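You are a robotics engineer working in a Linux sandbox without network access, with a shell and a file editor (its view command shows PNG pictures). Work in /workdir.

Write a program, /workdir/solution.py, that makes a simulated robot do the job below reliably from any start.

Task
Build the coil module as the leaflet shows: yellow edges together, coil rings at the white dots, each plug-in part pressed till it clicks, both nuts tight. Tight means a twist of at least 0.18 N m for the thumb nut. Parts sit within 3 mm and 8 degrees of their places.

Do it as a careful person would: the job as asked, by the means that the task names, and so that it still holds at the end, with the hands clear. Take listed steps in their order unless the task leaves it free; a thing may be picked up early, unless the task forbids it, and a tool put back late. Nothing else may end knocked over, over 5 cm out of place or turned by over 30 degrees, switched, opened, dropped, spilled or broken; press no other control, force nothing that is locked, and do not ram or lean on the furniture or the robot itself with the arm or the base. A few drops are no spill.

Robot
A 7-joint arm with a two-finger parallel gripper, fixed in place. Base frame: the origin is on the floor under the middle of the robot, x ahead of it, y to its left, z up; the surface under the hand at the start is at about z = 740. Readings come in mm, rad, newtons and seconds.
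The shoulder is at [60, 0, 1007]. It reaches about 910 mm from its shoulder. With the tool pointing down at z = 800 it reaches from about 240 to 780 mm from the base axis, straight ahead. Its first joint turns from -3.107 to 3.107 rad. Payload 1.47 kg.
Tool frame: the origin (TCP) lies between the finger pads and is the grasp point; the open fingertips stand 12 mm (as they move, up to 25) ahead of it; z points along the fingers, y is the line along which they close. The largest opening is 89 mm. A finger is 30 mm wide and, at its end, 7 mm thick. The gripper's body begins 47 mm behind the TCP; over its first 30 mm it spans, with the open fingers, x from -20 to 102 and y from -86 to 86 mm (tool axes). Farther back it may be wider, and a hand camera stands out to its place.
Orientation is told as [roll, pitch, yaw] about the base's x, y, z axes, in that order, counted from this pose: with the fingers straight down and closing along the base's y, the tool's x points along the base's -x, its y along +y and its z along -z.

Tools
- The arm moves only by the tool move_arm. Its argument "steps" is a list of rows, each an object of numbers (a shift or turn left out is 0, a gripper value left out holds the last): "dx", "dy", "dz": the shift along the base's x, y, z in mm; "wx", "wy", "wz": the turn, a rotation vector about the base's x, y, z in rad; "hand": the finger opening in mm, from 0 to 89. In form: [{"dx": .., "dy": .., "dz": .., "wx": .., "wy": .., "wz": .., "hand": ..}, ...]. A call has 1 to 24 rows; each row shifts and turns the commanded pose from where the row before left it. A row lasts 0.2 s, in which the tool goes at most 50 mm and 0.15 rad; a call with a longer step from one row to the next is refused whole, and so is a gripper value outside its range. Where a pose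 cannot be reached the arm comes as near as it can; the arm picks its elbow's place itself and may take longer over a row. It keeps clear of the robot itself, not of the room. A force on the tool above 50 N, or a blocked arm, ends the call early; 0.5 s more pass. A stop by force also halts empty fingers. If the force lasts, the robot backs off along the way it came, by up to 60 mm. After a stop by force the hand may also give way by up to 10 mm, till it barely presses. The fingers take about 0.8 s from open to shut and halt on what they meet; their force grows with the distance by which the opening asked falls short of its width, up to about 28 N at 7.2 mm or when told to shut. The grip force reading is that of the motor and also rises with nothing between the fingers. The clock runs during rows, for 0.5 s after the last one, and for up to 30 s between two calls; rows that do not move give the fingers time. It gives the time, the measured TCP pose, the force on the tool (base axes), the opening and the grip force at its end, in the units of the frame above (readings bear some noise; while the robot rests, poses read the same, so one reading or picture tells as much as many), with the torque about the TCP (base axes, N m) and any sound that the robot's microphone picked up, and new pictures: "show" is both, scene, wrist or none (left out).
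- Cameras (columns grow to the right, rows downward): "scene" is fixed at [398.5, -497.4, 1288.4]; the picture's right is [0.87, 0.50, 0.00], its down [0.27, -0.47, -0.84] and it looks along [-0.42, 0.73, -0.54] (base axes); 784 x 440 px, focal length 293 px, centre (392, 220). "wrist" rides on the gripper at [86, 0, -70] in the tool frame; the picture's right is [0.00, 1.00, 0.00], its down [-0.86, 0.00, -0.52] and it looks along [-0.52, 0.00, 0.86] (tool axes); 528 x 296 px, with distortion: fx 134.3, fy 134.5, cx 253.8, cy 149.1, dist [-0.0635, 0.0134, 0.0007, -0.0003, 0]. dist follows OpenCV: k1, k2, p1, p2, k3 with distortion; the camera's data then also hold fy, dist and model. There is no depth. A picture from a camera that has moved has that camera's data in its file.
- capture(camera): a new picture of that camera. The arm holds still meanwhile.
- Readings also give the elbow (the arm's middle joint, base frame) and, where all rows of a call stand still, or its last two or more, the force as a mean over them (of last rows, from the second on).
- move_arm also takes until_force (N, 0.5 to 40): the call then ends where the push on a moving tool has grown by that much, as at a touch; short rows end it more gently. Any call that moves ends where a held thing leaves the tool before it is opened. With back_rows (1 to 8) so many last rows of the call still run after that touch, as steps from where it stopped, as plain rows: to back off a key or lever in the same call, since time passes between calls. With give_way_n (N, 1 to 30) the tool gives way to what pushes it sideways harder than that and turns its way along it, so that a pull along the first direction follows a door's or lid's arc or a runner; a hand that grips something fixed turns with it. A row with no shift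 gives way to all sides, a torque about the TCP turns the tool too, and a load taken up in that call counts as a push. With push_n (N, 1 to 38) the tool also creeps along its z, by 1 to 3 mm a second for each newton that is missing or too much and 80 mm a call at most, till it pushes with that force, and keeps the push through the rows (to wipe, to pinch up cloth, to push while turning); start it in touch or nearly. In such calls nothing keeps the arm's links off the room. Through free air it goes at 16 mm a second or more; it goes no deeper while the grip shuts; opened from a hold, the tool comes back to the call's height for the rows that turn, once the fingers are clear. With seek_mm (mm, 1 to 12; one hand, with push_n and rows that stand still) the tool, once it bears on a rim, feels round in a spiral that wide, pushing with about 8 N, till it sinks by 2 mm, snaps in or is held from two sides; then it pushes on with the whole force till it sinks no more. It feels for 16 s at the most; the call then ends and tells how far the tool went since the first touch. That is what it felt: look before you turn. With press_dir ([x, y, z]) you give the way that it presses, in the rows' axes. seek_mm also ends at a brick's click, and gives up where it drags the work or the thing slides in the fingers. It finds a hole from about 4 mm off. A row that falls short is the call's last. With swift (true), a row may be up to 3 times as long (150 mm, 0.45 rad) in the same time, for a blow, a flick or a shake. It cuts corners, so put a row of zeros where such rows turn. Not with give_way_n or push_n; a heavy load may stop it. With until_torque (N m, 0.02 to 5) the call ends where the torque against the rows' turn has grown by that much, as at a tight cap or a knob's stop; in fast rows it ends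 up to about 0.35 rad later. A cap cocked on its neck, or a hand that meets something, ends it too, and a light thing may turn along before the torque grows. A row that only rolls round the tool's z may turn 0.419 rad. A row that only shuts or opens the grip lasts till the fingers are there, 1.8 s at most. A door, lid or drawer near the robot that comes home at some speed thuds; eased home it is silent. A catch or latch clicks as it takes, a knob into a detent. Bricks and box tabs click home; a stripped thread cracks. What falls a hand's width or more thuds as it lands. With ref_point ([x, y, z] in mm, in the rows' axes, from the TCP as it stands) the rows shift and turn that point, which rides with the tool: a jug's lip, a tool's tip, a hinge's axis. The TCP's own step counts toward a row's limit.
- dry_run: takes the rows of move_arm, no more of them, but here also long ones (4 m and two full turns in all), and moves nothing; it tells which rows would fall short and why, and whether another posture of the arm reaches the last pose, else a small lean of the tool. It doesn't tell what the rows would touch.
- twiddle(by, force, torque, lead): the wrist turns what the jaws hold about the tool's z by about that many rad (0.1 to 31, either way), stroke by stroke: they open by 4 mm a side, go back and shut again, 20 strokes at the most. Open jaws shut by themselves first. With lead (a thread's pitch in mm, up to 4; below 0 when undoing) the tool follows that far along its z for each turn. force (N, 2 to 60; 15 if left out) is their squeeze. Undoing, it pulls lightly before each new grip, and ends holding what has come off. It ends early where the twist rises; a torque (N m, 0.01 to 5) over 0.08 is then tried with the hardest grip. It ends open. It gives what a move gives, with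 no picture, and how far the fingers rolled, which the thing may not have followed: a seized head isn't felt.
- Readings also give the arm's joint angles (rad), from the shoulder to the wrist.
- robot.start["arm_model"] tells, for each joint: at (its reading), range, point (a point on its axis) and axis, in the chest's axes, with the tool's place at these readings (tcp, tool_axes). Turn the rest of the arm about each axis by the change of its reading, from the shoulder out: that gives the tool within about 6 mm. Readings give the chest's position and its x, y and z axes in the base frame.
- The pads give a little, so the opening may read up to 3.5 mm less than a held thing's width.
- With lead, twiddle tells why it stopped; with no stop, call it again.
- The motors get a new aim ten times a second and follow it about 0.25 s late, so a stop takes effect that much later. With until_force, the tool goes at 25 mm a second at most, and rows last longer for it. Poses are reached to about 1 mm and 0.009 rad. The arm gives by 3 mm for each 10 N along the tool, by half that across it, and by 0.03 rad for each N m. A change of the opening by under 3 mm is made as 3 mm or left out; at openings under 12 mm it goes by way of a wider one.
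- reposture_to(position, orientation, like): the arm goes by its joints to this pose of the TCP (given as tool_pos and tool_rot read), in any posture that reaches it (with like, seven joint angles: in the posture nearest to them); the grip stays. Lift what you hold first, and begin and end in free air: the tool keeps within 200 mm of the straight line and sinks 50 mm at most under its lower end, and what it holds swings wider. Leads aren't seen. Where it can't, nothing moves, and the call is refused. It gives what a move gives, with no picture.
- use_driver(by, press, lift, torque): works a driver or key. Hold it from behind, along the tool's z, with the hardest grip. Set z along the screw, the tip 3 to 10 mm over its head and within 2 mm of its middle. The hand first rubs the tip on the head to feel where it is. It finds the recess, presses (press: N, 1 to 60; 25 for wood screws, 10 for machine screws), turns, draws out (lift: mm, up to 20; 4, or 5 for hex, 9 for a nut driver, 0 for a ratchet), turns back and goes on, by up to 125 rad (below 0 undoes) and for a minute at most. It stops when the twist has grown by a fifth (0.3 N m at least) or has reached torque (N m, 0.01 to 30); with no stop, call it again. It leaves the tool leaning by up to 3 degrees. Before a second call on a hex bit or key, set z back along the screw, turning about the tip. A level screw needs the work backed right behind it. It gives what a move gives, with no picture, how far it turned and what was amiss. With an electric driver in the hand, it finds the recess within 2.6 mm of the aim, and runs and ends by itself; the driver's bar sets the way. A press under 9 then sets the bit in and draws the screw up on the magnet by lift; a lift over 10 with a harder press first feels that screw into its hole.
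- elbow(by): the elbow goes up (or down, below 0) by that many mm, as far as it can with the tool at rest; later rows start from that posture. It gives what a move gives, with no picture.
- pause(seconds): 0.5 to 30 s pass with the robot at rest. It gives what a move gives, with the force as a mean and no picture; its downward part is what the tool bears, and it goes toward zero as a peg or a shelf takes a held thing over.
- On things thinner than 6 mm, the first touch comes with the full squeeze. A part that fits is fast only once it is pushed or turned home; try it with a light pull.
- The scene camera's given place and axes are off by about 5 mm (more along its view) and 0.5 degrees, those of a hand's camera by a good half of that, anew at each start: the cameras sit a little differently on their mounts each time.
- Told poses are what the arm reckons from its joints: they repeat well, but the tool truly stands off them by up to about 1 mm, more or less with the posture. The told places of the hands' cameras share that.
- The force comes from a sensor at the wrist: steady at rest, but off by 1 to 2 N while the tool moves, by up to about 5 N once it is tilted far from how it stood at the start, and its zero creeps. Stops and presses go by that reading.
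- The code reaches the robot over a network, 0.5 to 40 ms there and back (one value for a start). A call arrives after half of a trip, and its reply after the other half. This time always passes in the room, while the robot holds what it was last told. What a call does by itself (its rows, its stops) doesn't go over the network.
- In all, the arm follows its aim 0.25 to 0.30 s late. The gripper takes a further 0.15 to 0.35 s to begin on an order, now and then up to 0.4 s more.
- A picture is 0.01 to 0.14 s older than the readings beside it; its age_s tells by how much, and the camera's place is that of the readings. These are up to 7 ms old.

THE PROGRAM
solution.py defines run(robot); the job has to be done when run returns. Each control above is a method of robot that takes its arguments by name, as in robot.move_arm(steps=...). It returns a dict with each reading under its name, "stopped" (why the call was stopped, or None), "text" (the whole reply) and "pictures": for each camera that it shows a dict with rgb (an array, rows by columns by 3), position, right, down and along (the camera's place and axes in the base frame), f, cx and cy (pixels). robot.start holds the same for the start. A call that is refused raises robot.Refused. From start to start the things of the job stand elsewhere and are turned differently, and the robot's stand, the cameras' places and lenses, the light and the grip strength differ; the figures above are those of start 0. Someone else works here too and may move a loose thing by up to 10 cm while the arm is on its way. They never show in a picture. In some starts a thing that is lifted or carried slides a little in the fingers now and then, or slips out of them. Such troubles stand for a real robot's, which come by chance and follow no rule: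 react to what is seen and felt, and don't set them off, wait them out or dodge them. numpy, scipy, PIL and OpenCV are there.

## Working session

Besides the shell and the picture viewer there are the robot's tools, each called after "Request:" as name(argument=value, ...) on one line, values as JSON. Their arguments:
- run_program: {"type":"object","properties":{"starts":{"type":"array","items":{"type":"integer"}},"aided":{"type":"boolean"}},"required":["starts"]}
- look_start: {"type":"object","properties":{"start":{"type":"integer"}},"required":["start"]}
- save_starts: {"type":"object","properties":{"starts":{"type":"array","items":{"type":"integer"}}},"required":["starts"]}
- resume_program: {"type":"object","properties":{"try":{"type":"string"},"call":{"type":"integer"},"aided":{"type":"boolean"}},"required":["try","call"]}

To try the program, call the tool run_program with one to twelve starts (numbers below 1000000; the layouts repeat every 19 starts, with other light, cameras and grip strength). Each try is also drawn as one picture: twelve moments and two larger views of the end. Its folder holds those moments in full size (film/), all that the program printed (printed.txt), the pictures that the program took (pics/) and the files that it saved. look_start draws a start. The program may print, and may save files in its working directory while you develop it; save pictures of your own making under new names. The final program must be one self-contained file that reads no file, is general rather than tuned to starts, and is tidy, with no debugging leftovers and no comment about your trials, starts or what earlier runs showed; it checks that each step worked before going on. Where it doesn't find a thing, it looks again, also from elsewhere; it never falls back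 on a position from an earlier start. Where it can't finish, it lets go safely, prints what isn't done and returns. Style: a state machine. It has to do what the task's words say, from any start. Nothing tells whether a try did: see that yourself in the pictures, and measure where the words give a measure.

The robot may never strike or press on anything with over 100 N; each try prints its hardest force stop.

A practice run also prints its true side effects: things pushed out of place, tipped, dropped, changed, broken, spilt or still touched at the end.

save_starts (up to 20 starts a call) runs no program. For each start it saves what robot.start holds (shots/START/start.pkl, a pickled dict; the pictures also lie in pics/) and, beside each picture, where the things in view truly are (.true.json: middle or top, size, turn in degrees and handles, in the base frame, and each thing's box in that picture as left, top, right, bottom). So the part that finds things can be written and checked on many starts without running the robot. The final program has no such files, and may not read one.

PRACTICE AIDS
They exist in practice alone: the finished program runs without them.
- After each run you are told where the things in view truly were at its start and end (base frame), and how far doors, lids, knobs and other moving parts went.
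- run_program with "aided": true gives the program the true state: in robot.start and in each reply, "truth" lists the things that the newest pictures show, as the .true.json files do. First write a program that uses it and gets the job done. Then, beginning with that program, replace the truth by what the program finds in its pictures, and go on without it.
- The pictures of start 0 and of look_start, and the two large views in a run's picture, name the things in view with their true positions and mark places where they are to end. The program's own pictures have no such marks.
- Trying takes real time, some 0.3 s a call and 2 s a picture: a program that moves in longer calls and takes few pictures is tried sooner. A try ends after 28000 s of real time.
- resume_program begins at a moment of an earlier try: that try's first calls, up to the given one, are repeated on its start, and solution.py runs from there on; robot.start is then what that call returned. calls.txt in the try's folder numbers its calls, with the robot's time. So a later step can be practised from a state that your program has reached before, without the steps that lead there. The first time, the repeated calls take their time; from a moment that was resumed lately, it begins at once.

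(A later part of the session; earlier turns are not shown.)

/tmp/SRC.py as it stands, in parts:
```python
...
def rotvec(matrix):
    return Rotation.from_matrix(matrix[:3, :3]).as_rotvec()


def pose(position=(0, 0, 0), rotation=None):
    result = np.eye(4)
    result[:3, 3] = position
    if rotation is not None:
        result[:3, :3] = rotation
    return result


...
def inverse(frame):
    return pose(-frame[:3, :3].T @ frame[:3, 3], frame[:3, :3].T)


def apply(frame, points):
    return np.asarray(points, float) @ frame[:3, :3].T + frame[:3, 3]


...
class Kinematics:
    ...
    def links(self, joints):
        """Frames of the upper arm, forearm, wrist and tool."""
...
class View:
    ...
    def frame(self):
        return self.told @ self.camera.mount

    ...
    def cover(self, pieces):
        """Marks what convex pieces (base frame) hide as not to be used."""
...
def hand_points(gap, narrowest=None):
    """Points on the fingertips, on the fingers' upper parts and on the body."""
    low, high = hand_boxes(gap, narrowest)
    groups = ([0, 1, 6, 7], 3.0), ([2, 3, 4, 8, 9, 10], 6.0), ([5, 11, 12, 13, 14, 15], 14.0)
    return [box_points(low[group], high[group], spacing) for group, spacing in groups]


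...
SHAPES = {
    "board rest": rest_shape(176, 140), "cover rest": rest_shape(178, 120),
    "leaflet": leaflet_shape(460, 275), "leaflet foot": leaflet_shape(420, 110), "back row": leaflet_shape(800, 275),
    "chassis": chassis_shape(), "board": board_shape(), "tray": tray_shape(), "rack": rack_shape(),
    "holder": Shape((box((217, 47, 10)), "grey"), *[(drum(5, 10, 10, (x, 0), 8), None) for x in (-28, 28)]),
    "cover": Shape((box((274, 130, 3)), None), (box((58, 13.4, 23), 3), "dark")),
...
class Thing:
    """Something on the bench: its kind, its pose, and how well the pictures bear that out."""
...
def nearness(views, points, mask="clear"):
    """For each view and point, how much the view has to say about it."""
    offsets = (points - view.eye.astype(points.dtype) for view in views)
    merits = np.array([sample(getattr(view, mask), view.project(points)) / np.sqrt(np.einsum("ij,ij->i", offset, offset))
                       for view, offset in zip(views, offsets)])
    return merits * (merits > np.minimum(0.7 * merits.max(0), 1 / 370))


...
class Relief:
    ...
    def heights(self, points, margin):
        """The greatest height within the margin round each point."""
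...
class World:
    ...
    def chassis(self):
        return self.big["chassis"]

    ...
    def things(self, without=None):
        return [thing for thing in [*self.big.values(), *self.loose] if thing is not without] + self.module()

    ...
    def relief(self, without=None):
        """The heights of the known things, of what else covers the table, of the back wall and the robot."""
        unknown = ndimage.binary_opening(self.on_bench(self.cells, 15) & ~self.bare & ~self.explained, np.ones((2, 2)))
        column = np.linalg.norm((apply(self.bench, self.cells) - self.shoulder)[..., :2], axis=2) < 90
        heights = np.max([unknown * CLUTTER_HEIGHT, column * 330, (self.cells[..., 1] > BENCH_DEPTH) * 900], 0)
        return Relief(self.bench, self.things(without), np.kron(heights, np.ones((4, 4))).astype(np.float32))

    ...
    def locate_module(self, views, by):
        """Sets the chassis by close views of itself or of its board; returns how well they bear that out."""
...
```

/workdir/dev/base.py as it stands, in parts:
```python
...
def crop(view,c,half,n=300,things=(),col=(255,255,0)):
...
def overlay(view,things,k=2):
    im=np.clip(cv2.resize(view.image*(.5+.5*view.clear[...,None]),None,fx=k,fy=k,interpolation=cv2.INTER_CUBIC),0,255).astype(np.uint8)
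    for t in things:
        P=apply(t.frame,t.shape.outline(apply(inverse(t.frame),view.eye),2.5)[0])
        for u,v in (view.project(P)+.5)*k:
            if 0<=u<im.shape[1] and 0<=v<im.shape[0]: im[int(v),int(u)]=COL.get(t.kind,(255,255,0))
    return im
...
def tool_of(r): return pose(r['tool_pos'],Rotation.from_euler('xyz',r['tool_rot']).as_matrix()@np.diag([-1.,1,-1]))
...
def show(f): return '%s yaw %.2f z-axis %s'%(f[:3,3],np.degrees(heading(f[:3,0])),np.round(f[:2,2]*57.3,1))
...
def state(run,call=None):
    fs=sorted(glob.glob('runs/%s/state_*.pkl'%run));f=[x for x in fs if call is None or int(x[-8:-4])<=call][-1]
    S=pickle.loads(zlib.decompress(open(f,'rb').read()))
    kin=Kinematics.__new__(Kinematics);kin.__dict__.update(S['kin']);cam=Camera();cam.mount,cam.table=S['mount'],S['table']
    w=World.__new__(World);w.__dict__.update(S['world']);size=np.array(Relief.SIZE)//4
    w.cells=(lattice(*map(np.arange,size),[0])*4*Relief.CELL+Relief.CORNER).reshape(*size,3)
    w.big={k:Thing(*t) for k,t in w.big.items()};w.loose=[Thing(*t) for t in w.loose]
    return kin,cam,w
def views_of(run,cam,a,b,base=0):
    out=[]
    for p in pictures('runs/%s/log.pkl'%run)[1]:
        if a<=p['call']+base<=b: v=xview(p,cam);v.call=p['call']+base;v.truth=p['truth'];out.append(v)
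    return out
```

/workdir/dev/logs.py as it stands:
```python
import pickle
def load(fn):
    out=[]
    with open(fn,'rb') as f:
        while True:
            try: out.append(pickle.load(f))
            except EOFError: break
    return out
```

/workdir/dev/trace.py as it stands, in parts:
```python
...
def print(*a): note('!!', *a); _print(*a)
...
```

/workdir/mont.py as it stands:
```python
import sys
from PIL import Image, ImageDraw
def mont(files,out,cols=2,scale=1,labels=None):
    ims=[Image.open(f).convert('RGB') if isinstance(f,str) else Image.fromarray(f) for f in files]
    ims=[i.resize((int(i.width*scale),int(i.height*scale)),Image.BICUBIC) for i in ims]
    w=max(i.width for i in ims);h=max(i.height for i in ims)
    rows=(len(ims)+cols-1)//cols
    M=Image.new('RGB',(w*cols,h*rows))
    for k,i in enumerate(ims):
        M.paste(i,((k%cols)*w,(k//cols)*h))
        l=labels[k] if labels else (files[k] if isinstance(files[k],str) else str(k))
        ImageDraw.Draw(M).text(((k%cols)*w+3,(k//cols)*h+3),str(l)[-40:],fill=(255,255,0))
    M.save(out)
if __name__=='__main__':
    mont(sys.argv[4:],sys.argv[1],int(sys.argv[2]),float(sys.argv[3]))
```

```bash
cd /workdir; cut -c1-200 runs/018_start2/trace.txt | grep -v "^\[.*\(choose\|plan\|pick\|carry\|verify\)$" | head -170
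```

```text
[0 t=0 r=0] survey
    leaf 48 chas 69 rack 58 tray 60 hold 59 boar 62 cove 42 cove 47 nut 74 nut 72 slee 65 fuse 63 rela 63 slee 60 capa 60 rela 59 capa 56 term 56 coil 50 coil 50 coil 49 coil 48 coil 47 coil 47 coil 4
[44 t=62 r=334] inspect
    board 0.65 at [243.8 765.2 774.2] tilt 6 truth off [ 0.2  1.8 -0.2]
    stop board w20 o32/32 lean 20>22 c1.4 hold [ 0.   4.4 31.6]
!! pick: the board is not as it was seen
[55 t=125 r=385] recover
      56 32.4 F[ 0.2 -0.1  0.1] gap 32.4   
[57 t=128 r=386] inspect
!! the board is not where it was
    board 0.65 at [243.8 765.2 774.2] tilt 6 truth off [-90.8   4.8  -4.2]
[64 t=144 r=402] inspect
    board 0.65 at [152.  768.5 769.1] tilt 5 truth off [1.  1.5 0.9]
    FIT board w20 o32/32 lean 22>23 c1.8 hold [ 0.   4.4 31.6]
      76 {'until_force': 7} F[ 0.6 -0.4  0.6] gap 31.9   
      77 0.0 F[ 0.4 -0.5  0.1] gap 19.9   
      in_hand [-0.9  0.  -1.2] [-0.  0.  0.] truth off(tool) [-0.4 -0.6  1.3] tilt 1/0
[82 t=188 r=446] thread
      83 {'until_force': 5} F[-0.2 -0.1 -2.1] gap 19.9 left 95.0 off [-0.2 -0.2]  #3: touch was asked; the commanded pose now lies on the row's line, as far along as the tool got 
      84 {'push_n': 8, 'seek_mm': 4} F[ 0.1  0.  -2. ] gap 19.9 left 82.0 off [0.3 1.3]  #3: it sank and bears again, or is held from two sides; the commanded pose is now the measured one the tool wen
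      85 {'until_force': 5} F[-0.1  0.  -2.3] gap 19.9 left 82.0 off [0.2 1.3]  #2: touch was asked; the commanded pose now lies on the row's line, as far along as the tool got 
      86 {'push_n': 8, 'seek_mm': 4} F[ 0.   0.1 -2.7] gap 19.9 left 1.8 off [1.9 0.7]   the tool went since the first touch: [1.7, -0.4, -80.2]
      87 {'until_force': 5} F[ 0.   0.1 -2. ] gap 19.9 left 1.3 off [1.8 0.7]  #2: touch was asked; the commanded pose now lies on the row's line, as far along as the tool got 
      88 32.0 F[-0.2 -0.1  0. ] gap 31.6 left 1.4 off [1.8 0.8]   
      seating -1.0 0.47
[90 t=207 r=474] inspect
    relay 0.68 at [573.4  76.8 756.2] tilt 89 truth off [ 0.6  1.2 -0.2]
    stop relay w29 o37/41 lean 37>52 c4.2 hold [  0.  -25.6  35.6]
      103 {'until_force': 7} F[-0.2  0.2  0.3] gap 36.4   
      104 0.0 F[-0.3  0.   0.3] gap 29.2   
      in_hand [-3.8 -0.   2. ] [-0.  -0.8  0. ] truth off(tool) [ 4.   1.1 -2.1] tilt 1/1
[109 t=252 r=528] set_down
      110 {'until_force': 3} F[0.  0.2 0.9] gap 29.2 left -4.1 off [ 1.2 -0.7]  #4: touch was asked; the commanded pose now lies on the row's line, as far along as the tool got 
      111 41.0 F[-0.2  0.   0.4] gap 40.8 left -4.2 off [ 1.2 -0.7]   
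    FIT relay w12 o24/24 lean 0>0 c0.3 hold [-0.   0.  36.9]
      117 {'until_force': 7} F[0.1 0.  0.1] gap 24.0   
      118 0.0 F[0.  0.  0.4] gap 13.2   
      in_hand [ 0.1  0.  -0.7] [-0.   0.3 -0. ] truth off(tool) [-0.5 -0.7  0.3] tilt 0/0
      module by board 0.40 [ 0.9 -0.3 -0.4] 0.13
      module by board 0.41 [0.  0.4 0. ] -0.02
[127 t=280 r=563] plug
      128 {'until_force': 4} F[0.2 0.3 1.1] gap 12.8 left 9.2 off [-0.2  1.2]  #3: touch was asked; the commanded pose now lies on the row's line, as far along as the tool got 
      129 {'push_n': 24, 'seek_mm': 4} F[-0.5 -0.2  1.8] gap 12.8 left 1.7 off [-0.   1.5] snap #3: it sank and bears again, or is held from two sides; the commanded pose is now the measured one the t
      130 24.0 F[-0.1  0.1  0.1] gap 24.0 left 1.1 off [0.3 2.6]   
      seating -0.5 0.49
[132 t=291 r=579] inspect
    relay 0.78 at [613.1 -78.4 746.5] tilt 90 truth off [-102.1   96.4    2.5]
    stop relay w29 o41/41 lean 15>75 c3.3 hold [ 0.  24.4 25.5]
      146 {'until_force': 7} F[0.  0.1 0.2] gap 40.8   
      147 0.0 F[0.3 0.1 0.4] gap 29.2   
      in_hand [-2.6  0.   0.5] [ 0.   0.4 -0. ]
[154 t=346 r=640] set_down
      155 {'until_force': 3} F[0.3 0.4 1.5] gap 28.8 left -2.4 off [ 0.4 -0.1]  #4: touch was asked; the commanded pose now lies on the row's line, as far along as the tool got 
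      156 41.0 F[0.5 0.  0.5] gap 40.8 left -2.4 off [0.3 0. ]   
    FIT relay w12 o24/24 lean 0>0 c0.3 hold [-0.   0.  36.9]
      165 {'until_force': 7} F[ 0.3 -0.2  0.3] gap 24.0   
      166 0.0 F[0.3 0.1 0.3] gap 13.2   
      in_hand [-0.1  0.   0.7] [ 0.  -0.9  0. ]
      module by board 0.40 [-0.2  0.3 -0.3] -0.21
      module by board 0.38 [-0.2  0.1 -0.3] 0.04
[172 t=374 r=675] plug
      173 {'until_force': 4} F[0.2 0.1 0.9] gap 12.8 left 8.0 off [0.7 0.1]  #3: touch was asked; the commanded pose now lies on the row's line, as far along as the tool got 
      174 {'push_n': 24, 'seek_mm': 4} F[ 0.2 -0.3  1.4] gap 12.8 left 1.0 off [0.9 1.1] snap #3: it sank and bears again, or is held from two sides; the commanded pose is now the measured one the too
      175 24.0 F[0.4 0.2 0.1] gap 24.0 left -0.0 off [1.3 1.5]   
      seating 0.0 0.47
[177 t=384 r=694] inspect
    terminal 0.64 at [529.7 -17.  746.6] tilt 88 truth off [-18.7  35.    2.4]
    stop terminal w31 o43/43 lean 13>75 c3.3 hold [ 0.  23.3 25.8]
      191 {'until_force': 7} F[0.2 0.3 0.4] gap 42.8   
      192 0.0 F[-0.1  0.3  0.5] gap 31.2   
      in_hand [-2.4  0.   0.1] [ 0.  -2.6 -0. ]
[201 t=434 r=751] set_down
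      202 {'until_force': 3} F[ 0.2 -0.1  1.2] gap 30.8 left 8.4 off [-0.7 -0.5]  #3: touch was asked; the commanded pose now lies on the row's line, as far along as the tool got 
      203 43.0 F[0.3 0.3 0.4] gap 42.8 left 8.4 off [-0.7 -0.4]   
    FIT terminal w14 o26/26 lean 0>0 c0.3 hold [-0.   0.  36.5]
      212 {'until_force': 7} F[0.3 0.2 0.5] gap 25.9   
      213 0.0 F[0.2 0.4 0.5] gap 13.9   
      in_hand [-0.1  0.  -2.9] [ 0.  -1.1 -0. ]
      module by board 0.41 [-0.8  0.2  1. ] 0.10
      module by board 0.42 [0.9 0.1 0.3] -0.12
[220 t=463 r=793] plug
      221 {'until_force': 4} F[0.8 0.6 1.6] gap 13.9 left 11.0 off [0.4 0.9]  #3: touch was asked; the commanded pose now lies on the row's line, as far along as the tool got 
      222 {'push_n': 24, 'seek_mm': 4} F[0.4 1.  0.7] gap 13.9 left 3.4 off [ 1.9 -0.6] snap #3: it sank and bears again, or is held from two sides; the commanded pose is now the measured one the tool
      223 26.0 F[0.2 0.5 0.4] gap 25.9 left 3.3 off [ 1.9 -0.7]   
      seating 0.5 0.23
[225 t=480 r=832] inspect
    fuse 0.69 at [656.2  52.7 743.7] tilt 90 truth off [-145.2  -34.7    5.3]
    stop fuse w29 o37/41 lean 1>0 c1.8 hold [  0.  -23.2  20.5]
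      238 {'until_force': 7} F[0.5 0.1 0.5] gap 36.8   
      239 0.0 F[0.5 0.  0.3] gap 29.2   
      in_hand [-0.   0.  -0.1] [-0.   2.2  0. ]
[244 t=524 r=881] set_down
      245 {'until_force': 3} F[0.2 0.2 1.2] gap 29.2 left -0.1 off [-0.7  0.5]  #4: touch was asked; the commanded pose now lies on the row's line, as far along as the tool got 
      246 41.0 F[0.1 0.4 0.2] gap 41.2 left -0.1 off [-0.7  0.5]   
[247 t=528 r=886] inspect
    fuse 0.67 at [652.4   1.9 743.7] tilt 89 truth off [-141.4   16.1    5.3]
    stop fuse w29 o41/41 lean 3>0 c2.0 hold [  0.  -26.2  18.5]
      257 {'until_force': 7} F[0.4 0.  0.4] gap 41.2   
      258 0.0 F[0.3 0.  0.5] gap 29.2   
      in_hand [ 0.  -0.  -0.1] [-0.   0.3 -0. ]
[263 t=557 r=919] set_down
      264 {'until_force': 3} F[-0.2  0.   0.9] gap 29.2 left 0.7 off [ 0.5 -0.1]  #5: touch was asked; the commanded pose now lies on the row's line, as far along as the tool got 
      265 41.0 F[ 0.2 -0.1  0.3] gap 41.2 left 0.7 off [ 0.5 -0.1]   
[266 t=561 r=922] inspect
    fuse 0.65 at [653.5   2.8 744.1] tilt 89 truth off [-142.5   15.2    4.9]
    stop fuse w29 o41/41 lean 4>0 c1.8 hold [  0.  -24.7  22.5]
      280 {'until_force': 7} F[0.4 0.  0.3] gap 41.2   
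      281 0.0 F[0.4 0.  0.5] gap 29.2   
      in_hand [ 0.  -0.  -0.3] [-0.   0.9  0. ]
[285 t=599 r=963] set_down
      286 {'until_force': 3} F[-0.1  0.   1. ] gap 29.2 left 1.3 off [-0.4  0.6]  #5: touch was asked; the commanded pose now lies on the row's line, as far along as the tool got 
      287 41.0 F[0.4 0.1 0.1] gap 41.2 left 1.1 off [ 0.1 -0.3]   
[288 t=603 r=967] inspect
    fuse 0.67 at [652.9   2.6 743.5] tilt 88 truth off [-141.9   15.4    5.5]
    stop fuse w29 o41/41 lean 3>0 c2.0 hold [  0.  -26.2  18.5]
      300 {'until_force': 7} F[0.3 0.2 0.3] gap 41.2   
      301 0.0 F[0.4 0.1 0.8] gap 29.2   
      in_hand [-0.2  0.  -0.1] [-0.  -0.3  0. ]
[306 t=641 r=1008] set_down
      307 {'until_force': 3} F[0.2 0.1 0.9] gap 29.2 left 0.1 off [0.  0.2]  #4: touch was asked; the commanded pose now lies on the row's line, as far along as the tool got 
      308 41.0 F[0.3 0.2 0.3] gap 41.2 left 0.1 off [-0.1  0.2]   
[309 t=645 r=1012] inspect
    fuse 0.67 at [652.9   3.  743.2] tilt 88 truth off [-141.9   15.     5.8]
    stop fuse w29 o41/41 lean 4>0 c2.0 hold [  0.  -26.2  18.5]
      320 {'until_force': 7} F[ 0.1  0.3 -0.1] gap 41.2   
      321 0.0 F[0.  0.3 1.1] gap 0.0  #1: the held thing left the tool; the commanded pose is now the measured one 
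!! pick: the fuse is not between the pads as it should be
[321 t=677 r=1046] recover
      322 41.0 F[0.3 0.3 0.1] gap 40.8   
[323 t=679 r=1048] inspect
    fuse 0.66 at [643.5   1.1 744.6] tilt 89 truth off [-132.5   16.9    4.4]
    stop fuse w29 o41/41 lean 5>0 c1.8 hold [  0.  -24.7  18.5]
      334 {'until_force': 7} F[0.5 0.2 0.2] gap 40.8   
      335 0.0 F[0.3 0.2 0.2] gap 29.2   
      in_hand [-0.1 -0.  -0.3] [ 0.  -0.5  0. ]
[340 t=716 r=1085] set_down
      341 {'until_force': 3} F[-0.5  0.3  0.9] gap 29.2 left 1.8 off [-0.  -0.4]  #4: touch was asked; the commanded pose now lies on the row's line, as far along as the tool got 
      342 41.0 F[0.1 0.5 0.2] gap 41.2 left 1.7 off [-0.  -0.4]   
[343 t=720 r=1089] inspect
    fuse 0.67 at [643.7   1.5 743.7] tilt 88 truth off [-132.7   16.5    5.3]
    stop fuse w29 o41/41 lean 3>0 c1.7 hold [  0.  -24.7  18.5]
      356 {'until_force': 7} F[0.1 0.4 0.2] gap 41.2   
      357 0.0 F[0.3 0.1 0.3] gap 28.8   
      in_hand [-0.1 -0.  -0.8] [ 0.  -0.2 -0. ]
[361 t=759 r=1131] set_down
      362 {'until_force': 3} F[0.3 0.4 0.6] gap 28.8 left 0.4 off [-0.4  0.1]  #5: touch was asked; the commanded pose now lies on the row's line, as far along as the tool got 
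      363 41.0 F[0.2 0.3 0.1] gap 41.2 left 0.3 off [-0.5  0.1]   
[364 t=763 r=1136] inspect
    fuse 0.67 at [644.    2.8 743.8] tilt 88 truth off [-133.    15.2    5.2]
    stop fuse w29 o41/41 lean 2>0 c1.7 hold [  0.  -24.7  18.5]
      378 {'until_force': 7} F[0.1 0.1 0. ] gap 41.2   
      379 0.0 F[0.3 0.2 0.2] gap 28.8   
      in_hand [-0.2 -0.  -0.6] [ 0. -0. -0.]
[383 t=802 r=1173] set_down
      384 {'until_force': 3} F[ 0.1  0.3 -0.3] gap 28.8 left 0.3 off [-0.2 -0.8]  #5: touch was asked; the commanded pose now lies on the row's line, as far along as the tool got 
      385 41.0 F[ 0.1  0.4 -0.1] gap 41.2 left 0.3 off [-0.2 -0.8]   
[386 t=806 r=1177] inspect
    fuse 0.66 at [644.3   2.2 743.1] tilt 88 truth off [-133.3   15.8    5.9]
    stop fuse w29 o41/41 lean 2>0 c1.8 hold [  0.  -24.7  22.5]
      399 {'until_force': 7} F[0.1 0.1 0. ] gap 41.2   
      400 0.0 F[0.2 0.1 0.4] gap 28.8   
      in_hand [-0.2  0.   0.4] [-0.  -0.9 -0. ]
[407 t=847 r=1218] set_down
      408 {'until_force': 3} F[-0.3  0.3  0.4] gap 28.8 left -0.5 off [0.6 0.5]  #5: touch was asked; the commanded pose now lies on the row's line, as far along as the tool got 
      409 41.0 F[ 0.1  0.3 -0.1] gap 41.2 left -0.5 off [0.6 0.5]   
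[410 t=851 r=1223] inspect
    fuse 0.68 at [644.7   3.9 743.4] tilt 88 truth off [-133.7   14.1    5.6]
    stop fuse w29 o41/41 lean 4>0 c2.0 hold [  0.  -26.2  18.5]
      423 {'until_force': 7} F[0.2 0.1 0.1] gap 41.2   
      424 0.0 F[0.  0.2 0.1] gap 29.2   
```

```bash
cd /workdir; cut -c1-200 runs/018_start2/trace.txt | grep -v "^\[.*\(choose\|plan\|pick\|carry\|verify\)$" | tail -42; echo ------; cut -c1-220 runs/018_start3/trace.txt | grep -v "^\[.*\(choose\|plan\|pick\|carry\|verify\)$" | head -62
```

```text
[567 t=1154 r=1535] set_down
      568 {'until_force': 3} F[-0.3  0.1  0.4] gap 29.2 left -0.4 off [0.4 0.2]  #4: touch was asked; the commanded pose now lies on the row's line, as far along as the tool got 
      569 41.0 F[-0.2  0.2 -0.1] gap 41.2 left -0.5 off [-0.4 -0.4]   
[570 t=1158 r=1539] inspect
    fuse 0.67 at [643.8   3.7 744.1] tilt 89 truth off [-132.8   14.3    4.9]
    stop fuse w29 o34/37 lean 51>37 c6.5 hold [  0.  -24.6  30.8]
      581 {'until_force': 7} F[-0.3  0.4 -0.1] gap 34.4   
      582 0.0 F[-0.4  0.4 -0.1] gap 29.2   
      in_hand [ 1.3 -0.   1.9] [-0.   0.7 -0. ]
[589 t=1192 r=1579] set_down
      590 {'until_force': 3} F[0.1 0.2 0.1] gap 29.2 left 5.6 off [ 0.3 -0.3]  #4: touch was asked; the commanded pose now lies on the row's line, as far along as the tool got 
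      591 37.0 F[0.  0.3 0.2] gap 37.2 left 5.5 off [ 0.3 -0.3]   
    FIT fuse w8 o20/20 lean 0>0 c0.3 hold [-0.   0.  35.8]
      599 {'until_force': 7} F[0.1 0.2 0. ] gap 19.9   
      600 0.0 F[-0.1  0.2  0. ] gap 9.2   
      in_hand [-0.  0.  3.] [ 0.  -0.4 -0. ]
      module by board 0.38 [ 0.  -0.9 -0.5] 0.11
      module by board 0.38 [ 0.  -0.9  0.1] -0.03
[609 t=1225 r=1622] plug
      610 {'until_force': 4} F[0.6 2.2 1.2] gap 9.2 left 5.1 off [1.  2.1]  #3: touch was asked; the commanded pose now lies on the row's line, as far along as the tool got 
      611 {'push_n': 24, 'seek_mm': 4} F[-6.3  1.2  8.5] gap 9.2 left 1.2 off [1.6 3.6]   the tool went since the first touch: [2.5, 3.0, -3.3]
      612 20.0 F[-0.2  0.1  0.1] gap 19.9 left 1.4 off [1.4 3.3]   
      seating -3.0 0.19
!! verify: the fuse is not seen in its place
[614 t=1248 r=1662] recover
      615 20.0 F[-0.2  0.1  0. ] gap 19.9   
[616 t=1250 r=1664] inspect
    fuse 0.71 at [396.7 425.2 783.4] tilt 11 truth off [51.3 18.8 -7.4]
    FIT fuse w8 o20/20 lean 11>0 c0.4 hold [-0.   0.  35.8]
      628 {'until_force': 7} F[0.1 0.3 0.4] gap 19.9   
      629 0.0 F[-1.9 -2.   0.5] gap 9.2   
      in_hand [ 0. -0. -1.] [-0.   0.6  0. ]
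      module by board 0.44 [0.9 1.2 0.2] 0.01
      module by board 0.39 [0.2 0.3 0. ] 0.12
[635 t=1287 r=1719] plug
      636 {'until_force': 4} F[-0.2 -0.3  0.5] gap 9.2 left 9.8 off [0.4 0.6]  #3: touch was asked; the commanded pose now lies on the row's line, as far along as the tool got 
      637 {'push_n': 24, 'seek_mm': 4} F[-0.3  1.3  0.7] gap 9.2 left 5.0 off [ 2.7 -1.5]  #3: it sank and bears again, or is held from two sides; the commanded pose is now the measured one the tool w
      638 20.0 F[-0.1  0.3  0. ] gap 19.9 left 4.9 off [ 2.7 -1.5]   
      seating 2.0 0.45
[640 t=1303 r=1751] finish
!! The coil module is built.
END ['board', 'relay', 'relay', 'terminal', 'fuse']
------
[0 t=0 r=0] survey
    leaf 45 chas 63 rack 51 tray 53 hold 57 boar 61 cove 47 cove 50 nut 73 rela 68 nut 68 slee 63 term 62 fuse 61 capa 61 slee 57 rela 57 capa 55 coil 47 coil 46 coil 45 fuse 45 coil 44 coil 44 coil 43 coil 41 coil 36 co
[44 t=64 r=323] inspect
    board 0.66 at [211.8 717.8 776. ] tilt 1 truth off [ 1.2  1.2 -0. ]
    FIT board w20 o32/32 lean 9>7 c1.1 hold [ 0.   1.5 32.4]
      56 {'until_force': 7} F[-0.3 -0.3 -0.3] gap 31.6   
      57 0.0 F[-0.1 -0.4 -0.4] gap 19.9   
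      in_hand [-0.7  0.  -1.3] [0.  0.9 0. ] truth off(tool) [-1.7  0.   1.1] tilt 1/1
[64 t=139 r=387] thread
      65 {'until_force': 5} F[ 0.   0.3 -1.6] gap 19.9 left 91.4 off [ 0.2 -0.5]  #4: touch was asked; the commanded pose now lies on the row's line, as far along as the tool got 
      66 {'push_n': 8, 'seek_mm': 4} F[-0.3  0.  -2.9] gap 19.9 left 11.0 off [1.2 0.6]   the tool went since the first touch: [1.9, -0.6, -78.3]
      67 {'until_force': 5} F[ 0.1  0.7 -2.6] gap 19.9 left 1.1 off [0.3 0.6]  #4: touch was asked; the commanded pose now lies on the row's line, as far along as the tool got 
      68 32.0 F[-0.3  0.1 -0.5] gap 31.6 left 1.2 off [0.3 0.7]   
      seating 0.5 0.50
[70 t=153 r=409] inspect
    sleeve 0.67 at [360.5 305.1 788.3] tilt 0 truth off [ 0.5 -0.1 -0.3]
    FIT sleeve w15 o27/27 lean 0>0 c0.0 hold [ 0. -4. 71.]
      83 {'until_force': 7} F[-0.5 -0.2 -0.1] gap 26.5   
      84 0.0 F[-0.4 -0.3 -0.3] gap 14.8   
      in_hand [0.2 0.  0. ] [ 0.   0.2 -0. ] truth off(tool) [-0.4  0.1  0.1] tilt 0/0
      module by chassis 0.29 [-0.4 -0.4 -0.1] -0.00
      module by chassis 0.27 [-0.1 -0.1  0.3] 0.07
[92 t=192 r=453] thread
      93 {'until_force': 5} F[ 2.7  2.6 -1.7] gap 14.8 left 24.7 off [0.6 0.3]  #17: touch was asked; the commanded pose now lies on the row's line, as far along as the tool got 
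      94 {'push_n': 8, 'seek_mm': 4} F[-0.2 -0.7  0.9] gap 14.8 left 0.4 off [-0.   0.6]  #3: it sank and bears again, or is held from two sides; the commanded pose is now the measured one the tool went since the first t
      95 {'until_force': 5} F[-0.5 -1.2  0.6] gap 14.8 left 0.4 off [0.5 1.2]  #2: touch was asked; the commanded pose now lies on the row's line, as far along as the tool got 
      96 27.0 F[-0.3 -0.3 -0.5] gap 27.3 left -0.0 off [1.4 1.5]   
      seating -2.0 0.47
[98 t=209 r=480] inspect
    sleeve 0.66 at [212.8 407.9 788.4] tilt 0 truth off [ 0.2  0.1 -0.4]
    FIT sleeve w15 o27/23 lean 0>0 c0.2 hold [ 0.  0. 71.]
      111 {'until_force': 7} F[-0.2  0.1  0. ] gap 26.9   
      112 0.0 F[ 0.1  0.1 -0.1] gap 14.8   
      in_hand [ 0.1 -0.   0. ] [ 0.   0.3 -0. ] truth off(tool) [-0.1 -0.3  0.4] tilt 0/0
      module by chassis 0.30 [ 0.2  0.6 -0. ] 0.14
      module by chassis 0.33 [-0.2  0.2  0.2] -0.06
[119 t=252 r=535] thread
      120 {'until_force': 5} F[ 0.2 -0.1  0.2] gap 14.8 left 0.2 off [ 0.1 -0. ]  #21: touch was asked; the commanded pose now lies on the row's line, as far along as the tool got 
      121 23.0 F[-0.1  0.  -0.2] gap 23.0 left 0.1 off [ 0.1 -0.1]   
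      seating -0.5 0.39
[123 t=259 r=545] inspect
    cover 0.57 at [750.6 332.5 766.3] tilt 7 truth off [ 0.4  0.5 -1.3]
    FIT cover w13 o25/25 lean 21>23 c2.4 hold [-4.8  0.  31.9]
      135 {'until_force': 7} F[ 0.2 -1.  -0.4] gap 26.1   
      136 0.0 F[ 0.  -1.3 -0.4] gap 16.0   
!! pick: the cover is not between the pads as it should be
[136 t=287 r=576] recover
      137 25.0 F[ 0.  -0.9 -0.2] gap 25.7   
[138 t=290 r=579] inspect
    cover 0.56 at [750.6 332.9 766.2] tilt 6 truth off [ 0.4  0.1 -1.2]
    FIT cover w13 o25/25 lean 21>23 c2.4 hold [-4.8  0.  31.9]
      149 {'until_force': 7} F[ 0.  -1.3 -0.8] gap 25.7   
      150 0.0 F[-0.1 -0.8 -0.6] gap 16.0   
!! pick: the cover is not between the pads as it should be
[150 t=318 r=609] recover
      151 25.0 F[ 0.2 -0.7 -0.5] gap 25.7   
[152 t=320 r=611] inspect
    cover 0.56 at [750.2 333.1 766.3] tilt 6 truth off [ 0.8  0.9 -1.3]
    FIT cover w13 o25/25 lean 21>23 c2.4 hold [-4.8  0.  31.9]
      165 {'until_force': 7} F[-0.2 -0.5 -0.5] gap 25.7   
      166 0.0 F[ 0.8 -0.7 -0.6] gap 16.0   
!! pick: the cover is not between the pads as it should be
```

```bash
cd /workdir; cut -c1-200 runs/018_start11/trace.txt | grep -v "^\[.*\(choose\|plan\|pick\|carry\|verify\)$" | sed -n 12,62p; tail -32 runs/018_start0/trace.txt | cut -c1-200 | grep -v "^\[.*\(choose\|plan\|pick\|carry\|verify\)$"
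```

```text
      seating 0.5 0.50
[72 t=147 r=411] inspect
    sleeve 0.76 at [237.4 322.7 789.2] tilt 0 truth off [-0.4  0.3 -1.2]
    FIT sleeve w15 o27/27 lean 0>0 c0.0 hold [ 0.  2. 71.]
      85 {'until_force': 7} F[0.1 0.1 0.3] gap 26.4   
      86 0.0 F[0.1 0.1 0.2] gap 14.8   
      in_hand [0.  0.  0.4] [-0. -0. -0.] truth off(tool) [-0.3 -0.2  0.7] tilt 0/0
      module by chassis 0.25 [ 0.4 -1.9 -1.4] -0.27
      module by chassis 0.26 [-0.2  0.4  0.2] 0.08
[93 t=187 r=459] thread
      94 {'until_force': 5} F[-1.2  2.2  1.3] gap 14.8 left 2.1 off [0.1 0.5]  #21: touch was asked; the commanded pose now lies on the row's line, as far along as the tool got 
      95 27.0 F[0.2 0.2 0. ] gap 26.7 left 1.9 off [ 1.4 -0.3]   
      seating 1.0 0.40
[97 t=195 r=470] inspect
    sleeve 0.75 at [369.2 200.2 788.8] tilt 0 truth off [-0.2  0.8 -0.8]
    FIT sleeve w15 o27/27 lean 0>0 c0.1 hold [ 0. -8. 71.]
      111 {'until_force': 7} F[-0.1  0.   0.2] gap 26.7   
      112 0.0 F[ 0.1 -0.1  0.3] gap 14.8   
      in_hand [ 0.  -0.   0.2] [-0.  0.  0.] truth off(tool) [0.3 0.6 0.6] tilt 0/0
      module by chassis 0.34 [-1.1  1.5  0.9] 0.18
      module by chassis 0.34 [0.2 0.  0. ] 0.02
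[118 t=238 r=527] thread
      119 {'until_force': 5} F[ 0.  -0.2  0.8] gap 14.8 left 0.9 off [0.6 0.3]  #21: touch was asked; the commanded pose now lies on the row's line, as far along as the tool got 
      120 27.0 F[0.1 0.1 0.4] gap 26.7 left 1.1 off [-0.2  0.1]   
      seating -0.5 0.48
[122 t=246 r=539] inspect
    cover 0.67 at [669.7 172.5 767.5] tilt 6 truth off [ 0.3  0.5 -0.5]
    FIT cover w58 o70/70 lean 6>0 c0.8 hold [ 0.   0.  25.7]
      137 {'until_force': 7} F[ 0.3 -0.1  0.2] gap 70.5   
      138 0.0 F[-0.8 -0.2  0.5] gap 60.0   
!! pick: the cover is not between the pads as it should be
[138 t=283 r=577] recover
      139 70.0 F[0.  0.  0.1] gap 70.5   
[140 t=285 r=579] inspect
    cover 0.67 at [669.5 172.4 767.5] tilt 6 truth off [ 0.5  0.6 -0.5]
    FIT cover w58 o70/70 lean 6>0 c0.8 hold [ 0.   0.  25.7]
      151 {'until_force': 7} F[-0.1  0.   0. ] gap 70.5   
      152 0.0 F[-0.3 -0.3  0. ] gap 60.0   
!! pick: the cover is not between the pads as it should be
[152 t=317 r=613] recover
      153 70.0 F[ 0.1  0.1 -0.1] gap 70.5   
[154 t=319 r=615] inspect
    cover 0.67 at [669.3 172.6 767.5] tilt 6 truth off [ 0.7  0.4 -0.5]
    FIT cover w58 o70/70 lean 6>0 c0.8 hold [ 0.   0.  25.7]
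      165 {'until_force': 7} F[-0.1  0.1 -0.4] gap 70.5   
      166 0.0 F[ 0.3  0.1 -0.2] gap 60.0   
!! pick: the cover is not between the pads as it should be
[166 t=351 r=649] recover
      167 70.0 F[ 0.2  0.  -0.3] gap 70.5   
[168 t=353 r=651] inspect
    cover 0.67 at [669.1 172.5 767.4] tilt 6 truth off [-0.1  0.5 -0.4]
[283 t=598 r=955] inspect
    relay 0.75 at [610.9 -61.3 746.6] tilt 88 truth off [147.1 257.3  25.4]
    stop relay w29 o41/41 lean 21>68 c3.1 hold [  0.  -24.4  26.8]
      297 {'until_force': 7} F[1.  0.3 0.7] gap 40.7   
      298 0.0 F[1.  0.2 0.9] gap 28.8   
      in_hand [-1.   0.   0.3] [ 0.  -1.8  0. ]
[303 t=643 r=1004] set_down
      304 {'until_force': 3} F[0.9 0.4 1.3] gap 28.8 left -0.9 off [-0.5 -0.3]  #5: touch was asked; the commanded pose now lies on the row's line, as far along as the tool got 
      305 41.0 F[1.  0.3 0.4] gap 40.7 left -1.0 off [-0.5 -0.4]   
    FIT relay w12 o24/24 lean 0>0 c0.3 hold [-0.   0.  36.9]
      313 {'until_force': 7} F[1.  0.2 0.5] gap 24.0   
      314 0.0 F[1.  0.4 0.3] gap 13.2   
      in_hand [ 0.1  0.  -1.4] [-0.  -0.4 -0. ]
      module by board 0.38 [-1.6 -0.9 -0.5] -0.17
      module by board 0.35 [-0.2  0.2  0.2] -0.02
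[323 t=673 r=1042] plug
      324 {'until_force': 4} F[1.  0.3 1.2] gap 12.8 left 9.2 off [0.5 0.6]  #3: touch was asked; the commanded pose now lies on the row's line, as far along as the tool got 
      325 {'push_n': 24, 'seek_mm': 4} F[1.  0.6 0.7] gap 12.8 left 1.8 off [0.1 0.9] snap #3: it sank and bears again, or is held from two sides; the commanded pose is now the measured one the tool w
      326 24.0 F[0.7 0.2 0.4] gap 24.0 left 1.3 off [0.7 1.4]   
      seating 2.0 0.47
[328 t=682 r=1062] finish
!! The coil module is built.
END ['board', 'capacitor', 'capacitor', 'relay', 'relay']
```

```bash
cd /workdir; export OMP_NUM_THREADS=1; cat > dev/x.py <<'E'
from base import *
run='018_start2'
kin,cam,w=state(run)
V=views_of(run,cam,583,641)
print([v.call for v in V])
f=w.chassis.frame@pose((-26,-50,21))
c=apply(f,(0,0,12))
ims=[crop(v,c,40,300,[Thing('fuse',f)]) for v in V if v.call>600]
print([v.call for v in V if v.call>600])
mont(ims,'/tmp/a.png',4)
E
python dev/x.py; cat dev/mont.py
```

```text
[585, 596, 604, 606, 614, 618, 620, 623, 626, 633, 635, 640]
[604, 606, 614, 618, 620, 623, 626, 633, 635, 640]cat: dev/mont.py: No such file or directory
```

View /tmp/a.png

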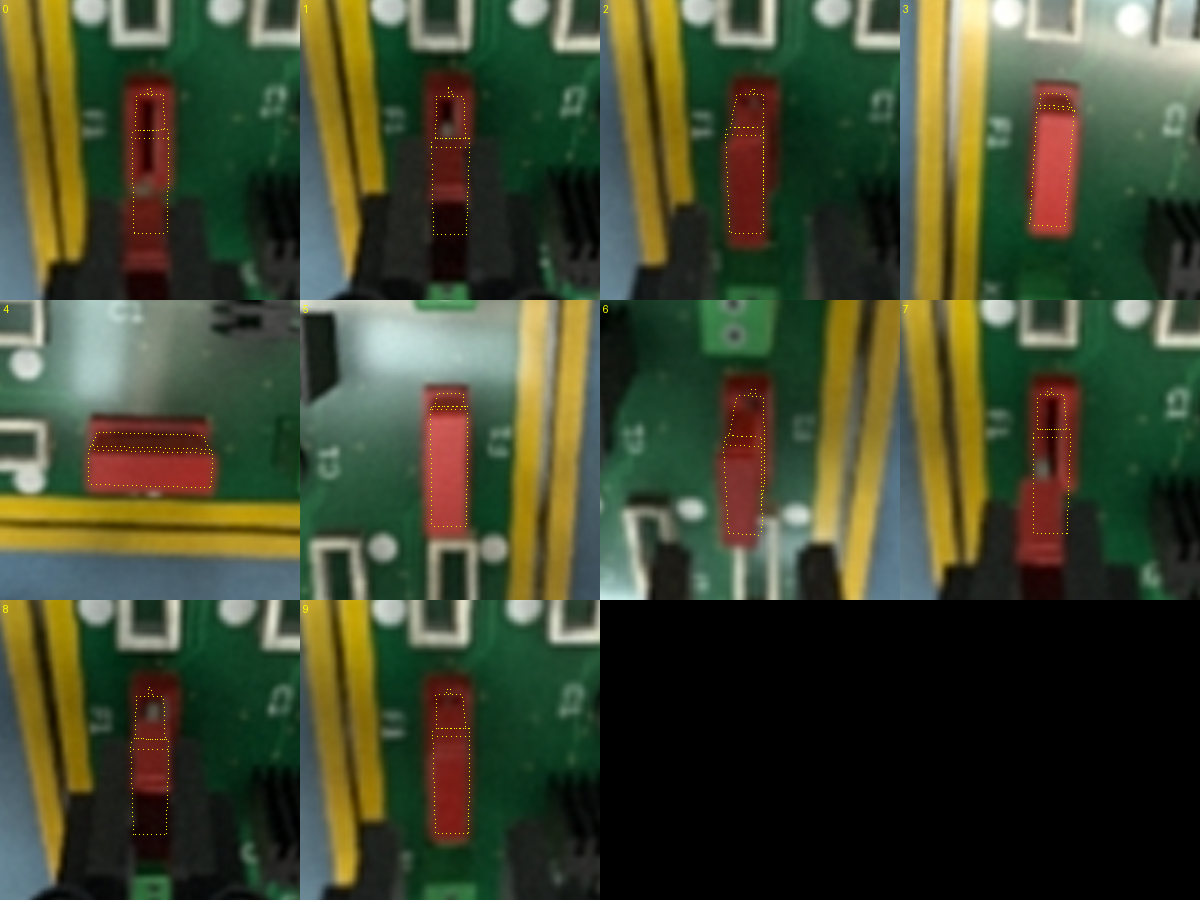

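```bash
cd /workdir; export OMP_NUM_THREADS=1; cat > dev/x.py <<'E'
from base import *
run='018_start2'
L=load('runs/%s/log.pkl'%run)
print(L[0][2]['arm_model']['range'])
for i in list(range(197,206))+list(range(586,593))+list(range(607,613))+list(range(634,639)):
    n,k,r=L[i]
    if 'tool_pos' in r: print(i,n,len(k.get('steps',[])),{a:b for a,b in k.items() if a!='steps'},r['time'],r['tool_pos'],r['tool_rot'],r['contact_force'],r['moment'],np.round(r['joint angles'],2))
kin,cam,w=state(run,177)
V=views_of(run,cam,185,225)
print([v.call for v in V])
mont([np.clip(v.image,0,255).astype(np.uint8) for v in V][:6],'/tmp/a.png',2)
E
python dev/x.py
```

```text
[[-3.05433, 3.05433], [-2.02458, 2.05949], [-3.05433, 3.05433], [-0.05236, 3.15905], [-3.05433, 3.05433], [-1.65806, 3.10669], [-3.05433, 3.05433]]
198 move_arm 3 {} 431.1 [653.9, -63.8, 781.4] [-0.005, 1.353, -1.582] [0.3, 0.0, 0.4] [-0.07, 0.03, 0.04] [-0.51  1.29  0.03  0.95  1.05  1.79 -2.34]
199 move_arm 1 {} 431.9 [653.8, -63.6, 779.4] [-0.014, 1.353, -1.59] [0.3, 0.4, 0.5] [-0.11, 0.01, 0.04] [-0.51  1.3   0.03  0.94  1.05  1.79 -2.34]
200 move_arm 1 {} 432.7 [653.9, -63.7, 780.7] [0.023, 1.356, -1.545] [0.2, 0.4, 0.3] [-0.07, 0.02, 0.03] [-0.52  1.31  0.04  0.92  1.05  1.8  -2.34]
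201 move_arm 1 {} 433.5 [652.5, -63.0, 780.4] [-0.014, 1.353, -1.581] [0.4, 0.3, 0.3] [-0.06, 0.03, 0.05] [-0.51  1.3   0.03  0.94  1.05  1.8  -2.34]
202 move_arm 5 {'until_force': 3} 434.7 [652.9, -64.2, 774.9] [-0.011, 1.349, -1.576] [0.2, -0.1, 1.2] [-0.15, 0.0, 0.02] [-0.52  1.31  0.04  0.92  1.04  1.79 -2.34]
203 move_arm 1 {} 436.1 [652.9, -64.1, 774.9] [-0.013, 1.349, -1.578] [0.3, 0.3, 0.4] [-0.07, 0.02, 0.04] [-0.52  1.31  0.04  0.92  1.04  1.79 -2.34]
204 move_arm 3 {} 437.2 [652.7, -63.7, 800.4] [-0.013, 1.349, -1.579] [0.3, 0.4, 0.4] [-0.06, 0.01, 0.04] [-0.52  1.24  0.04  0.98  1.04  1.8  -2.33]
205 move_arm 1 {} 438.6 [652.6, -63.5, 813.1] [-0.028, 1.356, -1.593] [0.6, 0.2, 0.2] [0.01, 0.03, 0.07] [-0.52  1.22  0.04  1.    1.05  1.81 -2.32]
586 move_arm 3 {} 1189.5 [580.4, 63.8, 795.8] [-0.004, -0.66, 0.787] [-0.2, 0.4, 0.1] [-0.04, -0.01, -0.03] [-0.16  0.34  0.24  2.26  1.48  0.35  1.02]
587 move_arm 1 {} 1190.3 [579.8, 65.5, 796.1] [0.004, -0.672, 0.783] [0.2, -0.1, 0.2] [0.01, 0.03, 0.01] [-0.16  0.34  0.24  2.26  1.5   0.36  1.  ]
588 move_arm 1 {} 1191.1 [580.6, 63.7, 796.2] [-0.007, -0.669, 0.791] [0.1, 0.2, 0.0] [-0.02, 0.02, -0.01] [-0.16  0.34  0.24  2.26  1.5   0.35  1.  ]
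589 move_arm 1 {} 1191.9 [580.6, 63.8, 796.2] [-0.007, -0.669, 0.789] [0.0, 0.2, -0.1] [-0.01, -0.02, -0.02] [-0.16  0.34  0.24  2.26  1.5   0.35  1.  ]
590 move_arm 5 {'until_force': 3} 1193.2 [580.9, 64.0, 787.7] [0.007, -0.665, 0.782] [0.1, 0.2, 0.1] [0.01, 0.01, 0.0] [-0.16  0.37  0.24  2.25  1.5   0.35  0.99]
591 move_arm 1 {} 1194.4 [580.9, 64.0, 787.7] [0.007, -0.663, 0.78] [0.0, 0.3, 0.2] [-0.03, 0.01, -0.03] [-0.16  0.37  0.24  2.25  1.5   0.35  0.99]
592 move_arm 4 {} 1195.8 [580.8, 64.6, 824.5] [0.007, -0.663, 0.782] [-0.1, 0.2, -0.2] [0.0, -0.02, -0.04] [-0.15  0.26  0.22  2.29  1.36  0.38  1.16]
607 move_arm 1 {} 1223.7 [395.1, 421.1, 812.9] [0.004, 0.01, -0.712] [-0.4, 0.2, 0.2] [-0.02, -0.05, -0.01] [ 0.85  0.42  0.05  1.96 -0.01  0.76 -1.52]
608 move_arm 1 {} 1224.5 [395.1, 421.0, 812.8] [-0.005, 0.012, -0.705] [-0.2, 0.1, 0.1] [-0.01, -0.03, 0.0] [ 0.85  0.43  0.05  1.95 -0.01  0.77 -1.54]
609 move_arm 1 {} 1225.2 [395.4, 421.6, 813.8] [0.0, 0.002, -0.712] [-0.3, -0.2, 0.1] [0.04, -0.05, 0.0] [ 0.86  0.42  0.04  1.95 -0.02  0.77 -1.52]
610 move_arm 3 {'until_force': 4} 1226.7 [395.9, 423.1, 804.1] [0.014, 0.011, -0.705] [0.6, 2.2, 1.2] [0.06, -0.09, -0.03] [ 0.85  0.44  0.05  1.96 -0.02  0.73 -1.53]
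611 move_arm 3 {'push_n': 24, 'press_dir': [0, 0, -1], 'seek_mm': 4} 1244.1 [398.5, 426.1, 800.2] [-0.05, 0.024, -0.702] [-6.3, 1.2, 8.5] [0.01, 0.13, -0.1] [ 0.81  0.5   0.09  1.87 -0.02  0.83 -1.54]
612 move_arm 1 {} 1246.1 [398.3, 425.8, 800.4] [-0.05, 0.024, -0.703] [-0.2, 0.1, 0.1] [0.0, -0.03, 0.01] [ 0.81  0.49  0.09  1.87 -0.02  0.83 -1.54]
634 move_arm 3 {} 1287.1 [396.9, 422.8, 809.6] [-0.002, -0.011, -0.705] [0.0, 0.2, -0.1] [-0.01, -0.01, -0.01] [ 0.78  0.44  0.13  1.94 -0.09  0.77 -1.47]
636 move_arm 3 {'until_force': 4} 1288.9 [397.1, 423.2, 805.7] [-0.002, -0.011, -0.705] [-0.2, -0.3, 0.5] [0.02, -0.05, -0.01] [ 0.78  0.45  0.13  1.94 -0.1   0.76 -1.47]
637 move_arm 3 {'push_n': 24, 'press_dir': [0, 0, -1], 'seek_mm': 4} 1300.3 [398.5, 420.5, 800.9] [0.028, -0.019, -0.71] [-0.3, 1.3, 0.7] [-0.04, -0.07, -0.02] [ 0.77  0.44  0.13  1.98 -0.12  0.7  -1.45]
638 move_arm 1 {} 1301.7 [398.5, 420.5, 800.8] [0.028, -0.019, -0.71] [-0.1, 0.3, 0.0] [-0.03, -0.02, -0.02] [ 0.77  0.44  0.13  1.98 -0.12  0.7  -1.45]
[185, 187, 197, 209, 217, 219, 225]
```

```bash
cd /workdir; export OMP_NUM_THREADS=1; cat > dev/x.py <<'E'
from base import *
run='018_start2'
kin,cam,w=state(run,177)
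L=load('runs/%s/log.pkl'%run)
tool=tool_of(L[202][2])
print(apply(inverse(w.bench),tool[:3,3]), w.half_width)
for t in w.things():
    if np.linalg.norm(t.centre-tool[:3,3])<250: print(t.kind,t.centre,apply(inverse(tool),t.centre))
V=views_of(run,cam,0,225)
p=np.array([653,-164,745.])
m=nearness(V,p[None])[:,0]
o=np.argsort(-m)[:3]
ims=[crop(V[k],p,120,400) for k in o]
R=w.relief()
pts=np.concatenate(hand_points(30,0));P=apply(tool,pts);h=P[:,2]-740-R.heights(P,0.1);k=np.argsort(h)[:5];print(pts[k],h[k])
print([l[:3,3] for l in kin.links(np.array(L[202][2]['joint angles']))])
mont(ims,'/tmp/a.png',3)
E
python dev/x.py
```

```text
[502.82  82.52  34.9 ] 602.4549775709385
tray [531.3  114.23 748.75] [  13.6  -120.55  180.53]
capacitor [510.35  17.23 748.84] [  -7.67 -142.03   86.01]
terminal [529.86 -17.5  747.45] [ -16.64 -122.71   52.32]
fuse [656.05  54.92 742.04] [ -5.85   3.89 123.41]
[[-38.    53.   -77.  ]
 [-38.    39.75 -77.  ]
 [-15.    21.5   25.17]
 [-15.    18.81  25.17]
 [-15.    16.12  25.17]] [14.64 14.67 14.68 14.68 14.69]
[array([  60.1,    0. , 1007. ]), array([ 319.24, -144.54, 1030.62]), array([ 599.23, -293.9 ,  880.38]), array([652.82, -64.57, 774.2 ])]
```

View /tmp/a.png

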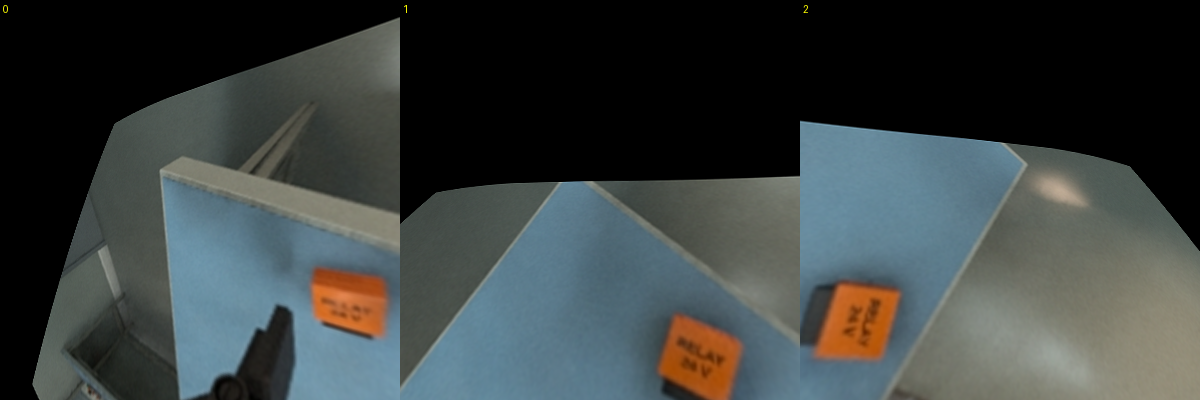

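```bash
cd /workdir; export OMP_NUM_THREADS=1; cat > dev/x.py <<'E'
from base import *
run='018_start2'
kin,cam,w=state(run)
print(cam.mount[:3,3],np.degrees(rotvec(cam.mount)))
V=views_of(run,cam,583,641)
V={v.call:v for v in V}
ch=w.chassis.frame.copy();print(show(ch))
w.fitted=w.fitted[:-1]
loc=np.array([-26,-50,29.])
ims=[]
for c in (604,606,633,635,618,620,623):
    v=V[c]
    if c in(604,606,633,635):
        held=v.tool@inverse(pose((0,0,35.8),np.diag([-1.,1,-1])));v.cover([apply(held,p) for p in SHAPES['fuse'].pieces])
    w.chassis.frame=ch.copy()
    for k in range(2): s=w.locate_module([v],'board')
    print(c,'%.2f'%s,apply(inverse(ch),apply(w.chassis.frame,loc))-loc,'tool',apply(inverse(ch),apply(v.tool,35.8*Z))-loc)
    if c in(604,606,635): ims.append(crop(v,apply(ch,loc),25,400,[Thing('board',w.chassis.frame@pose(19*Z))]))
    if c in(606,): big=overlay(v,[Thing('board',w.chassis.frame@pose(19*Z))])
a=np.concatenate(ims,1);b=np.zeros((big.shape[0],1200,3),np.uint8);b[:,:big.shape[1]]=big
cv2.imwrite('/tmp/a.png',np.r_[a,b][...,::-1])
E
python dev/x.py
```

```text
[-0.1  -0.44 -0.4 ] [ 0.03 -0.2   0.07]
[448.92 443.69 740.2 ] yaw -40.46 z-axis [0. 0.]
604 0.41 [-0.48 -1.76  0.22] tool [-1.48 -1.11 32.9 ]
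606 0.40 [ 0.05 -1.92 -0.08] tool [-1.87 -0.15  7.5 ]
633 0.44 [-0.16 -0.36  0.11] tool [-0.42 -2.68 32.2 ]
635 0.40 [-0.01  0.02  0.01] tool [0.37 0.27 4.6 ]
618 0.41 [-0.34 -0.84  0.3 ] tool [48.69  1.14 38.3 ]
620 0.45 [-0.2  -0.62 -0.13] tool [  1.77 -50.01  33.2 ]
623 0.37 [-0.4  -0.61  0.56] tool [-48.39  -2.2   32.3 ]
```

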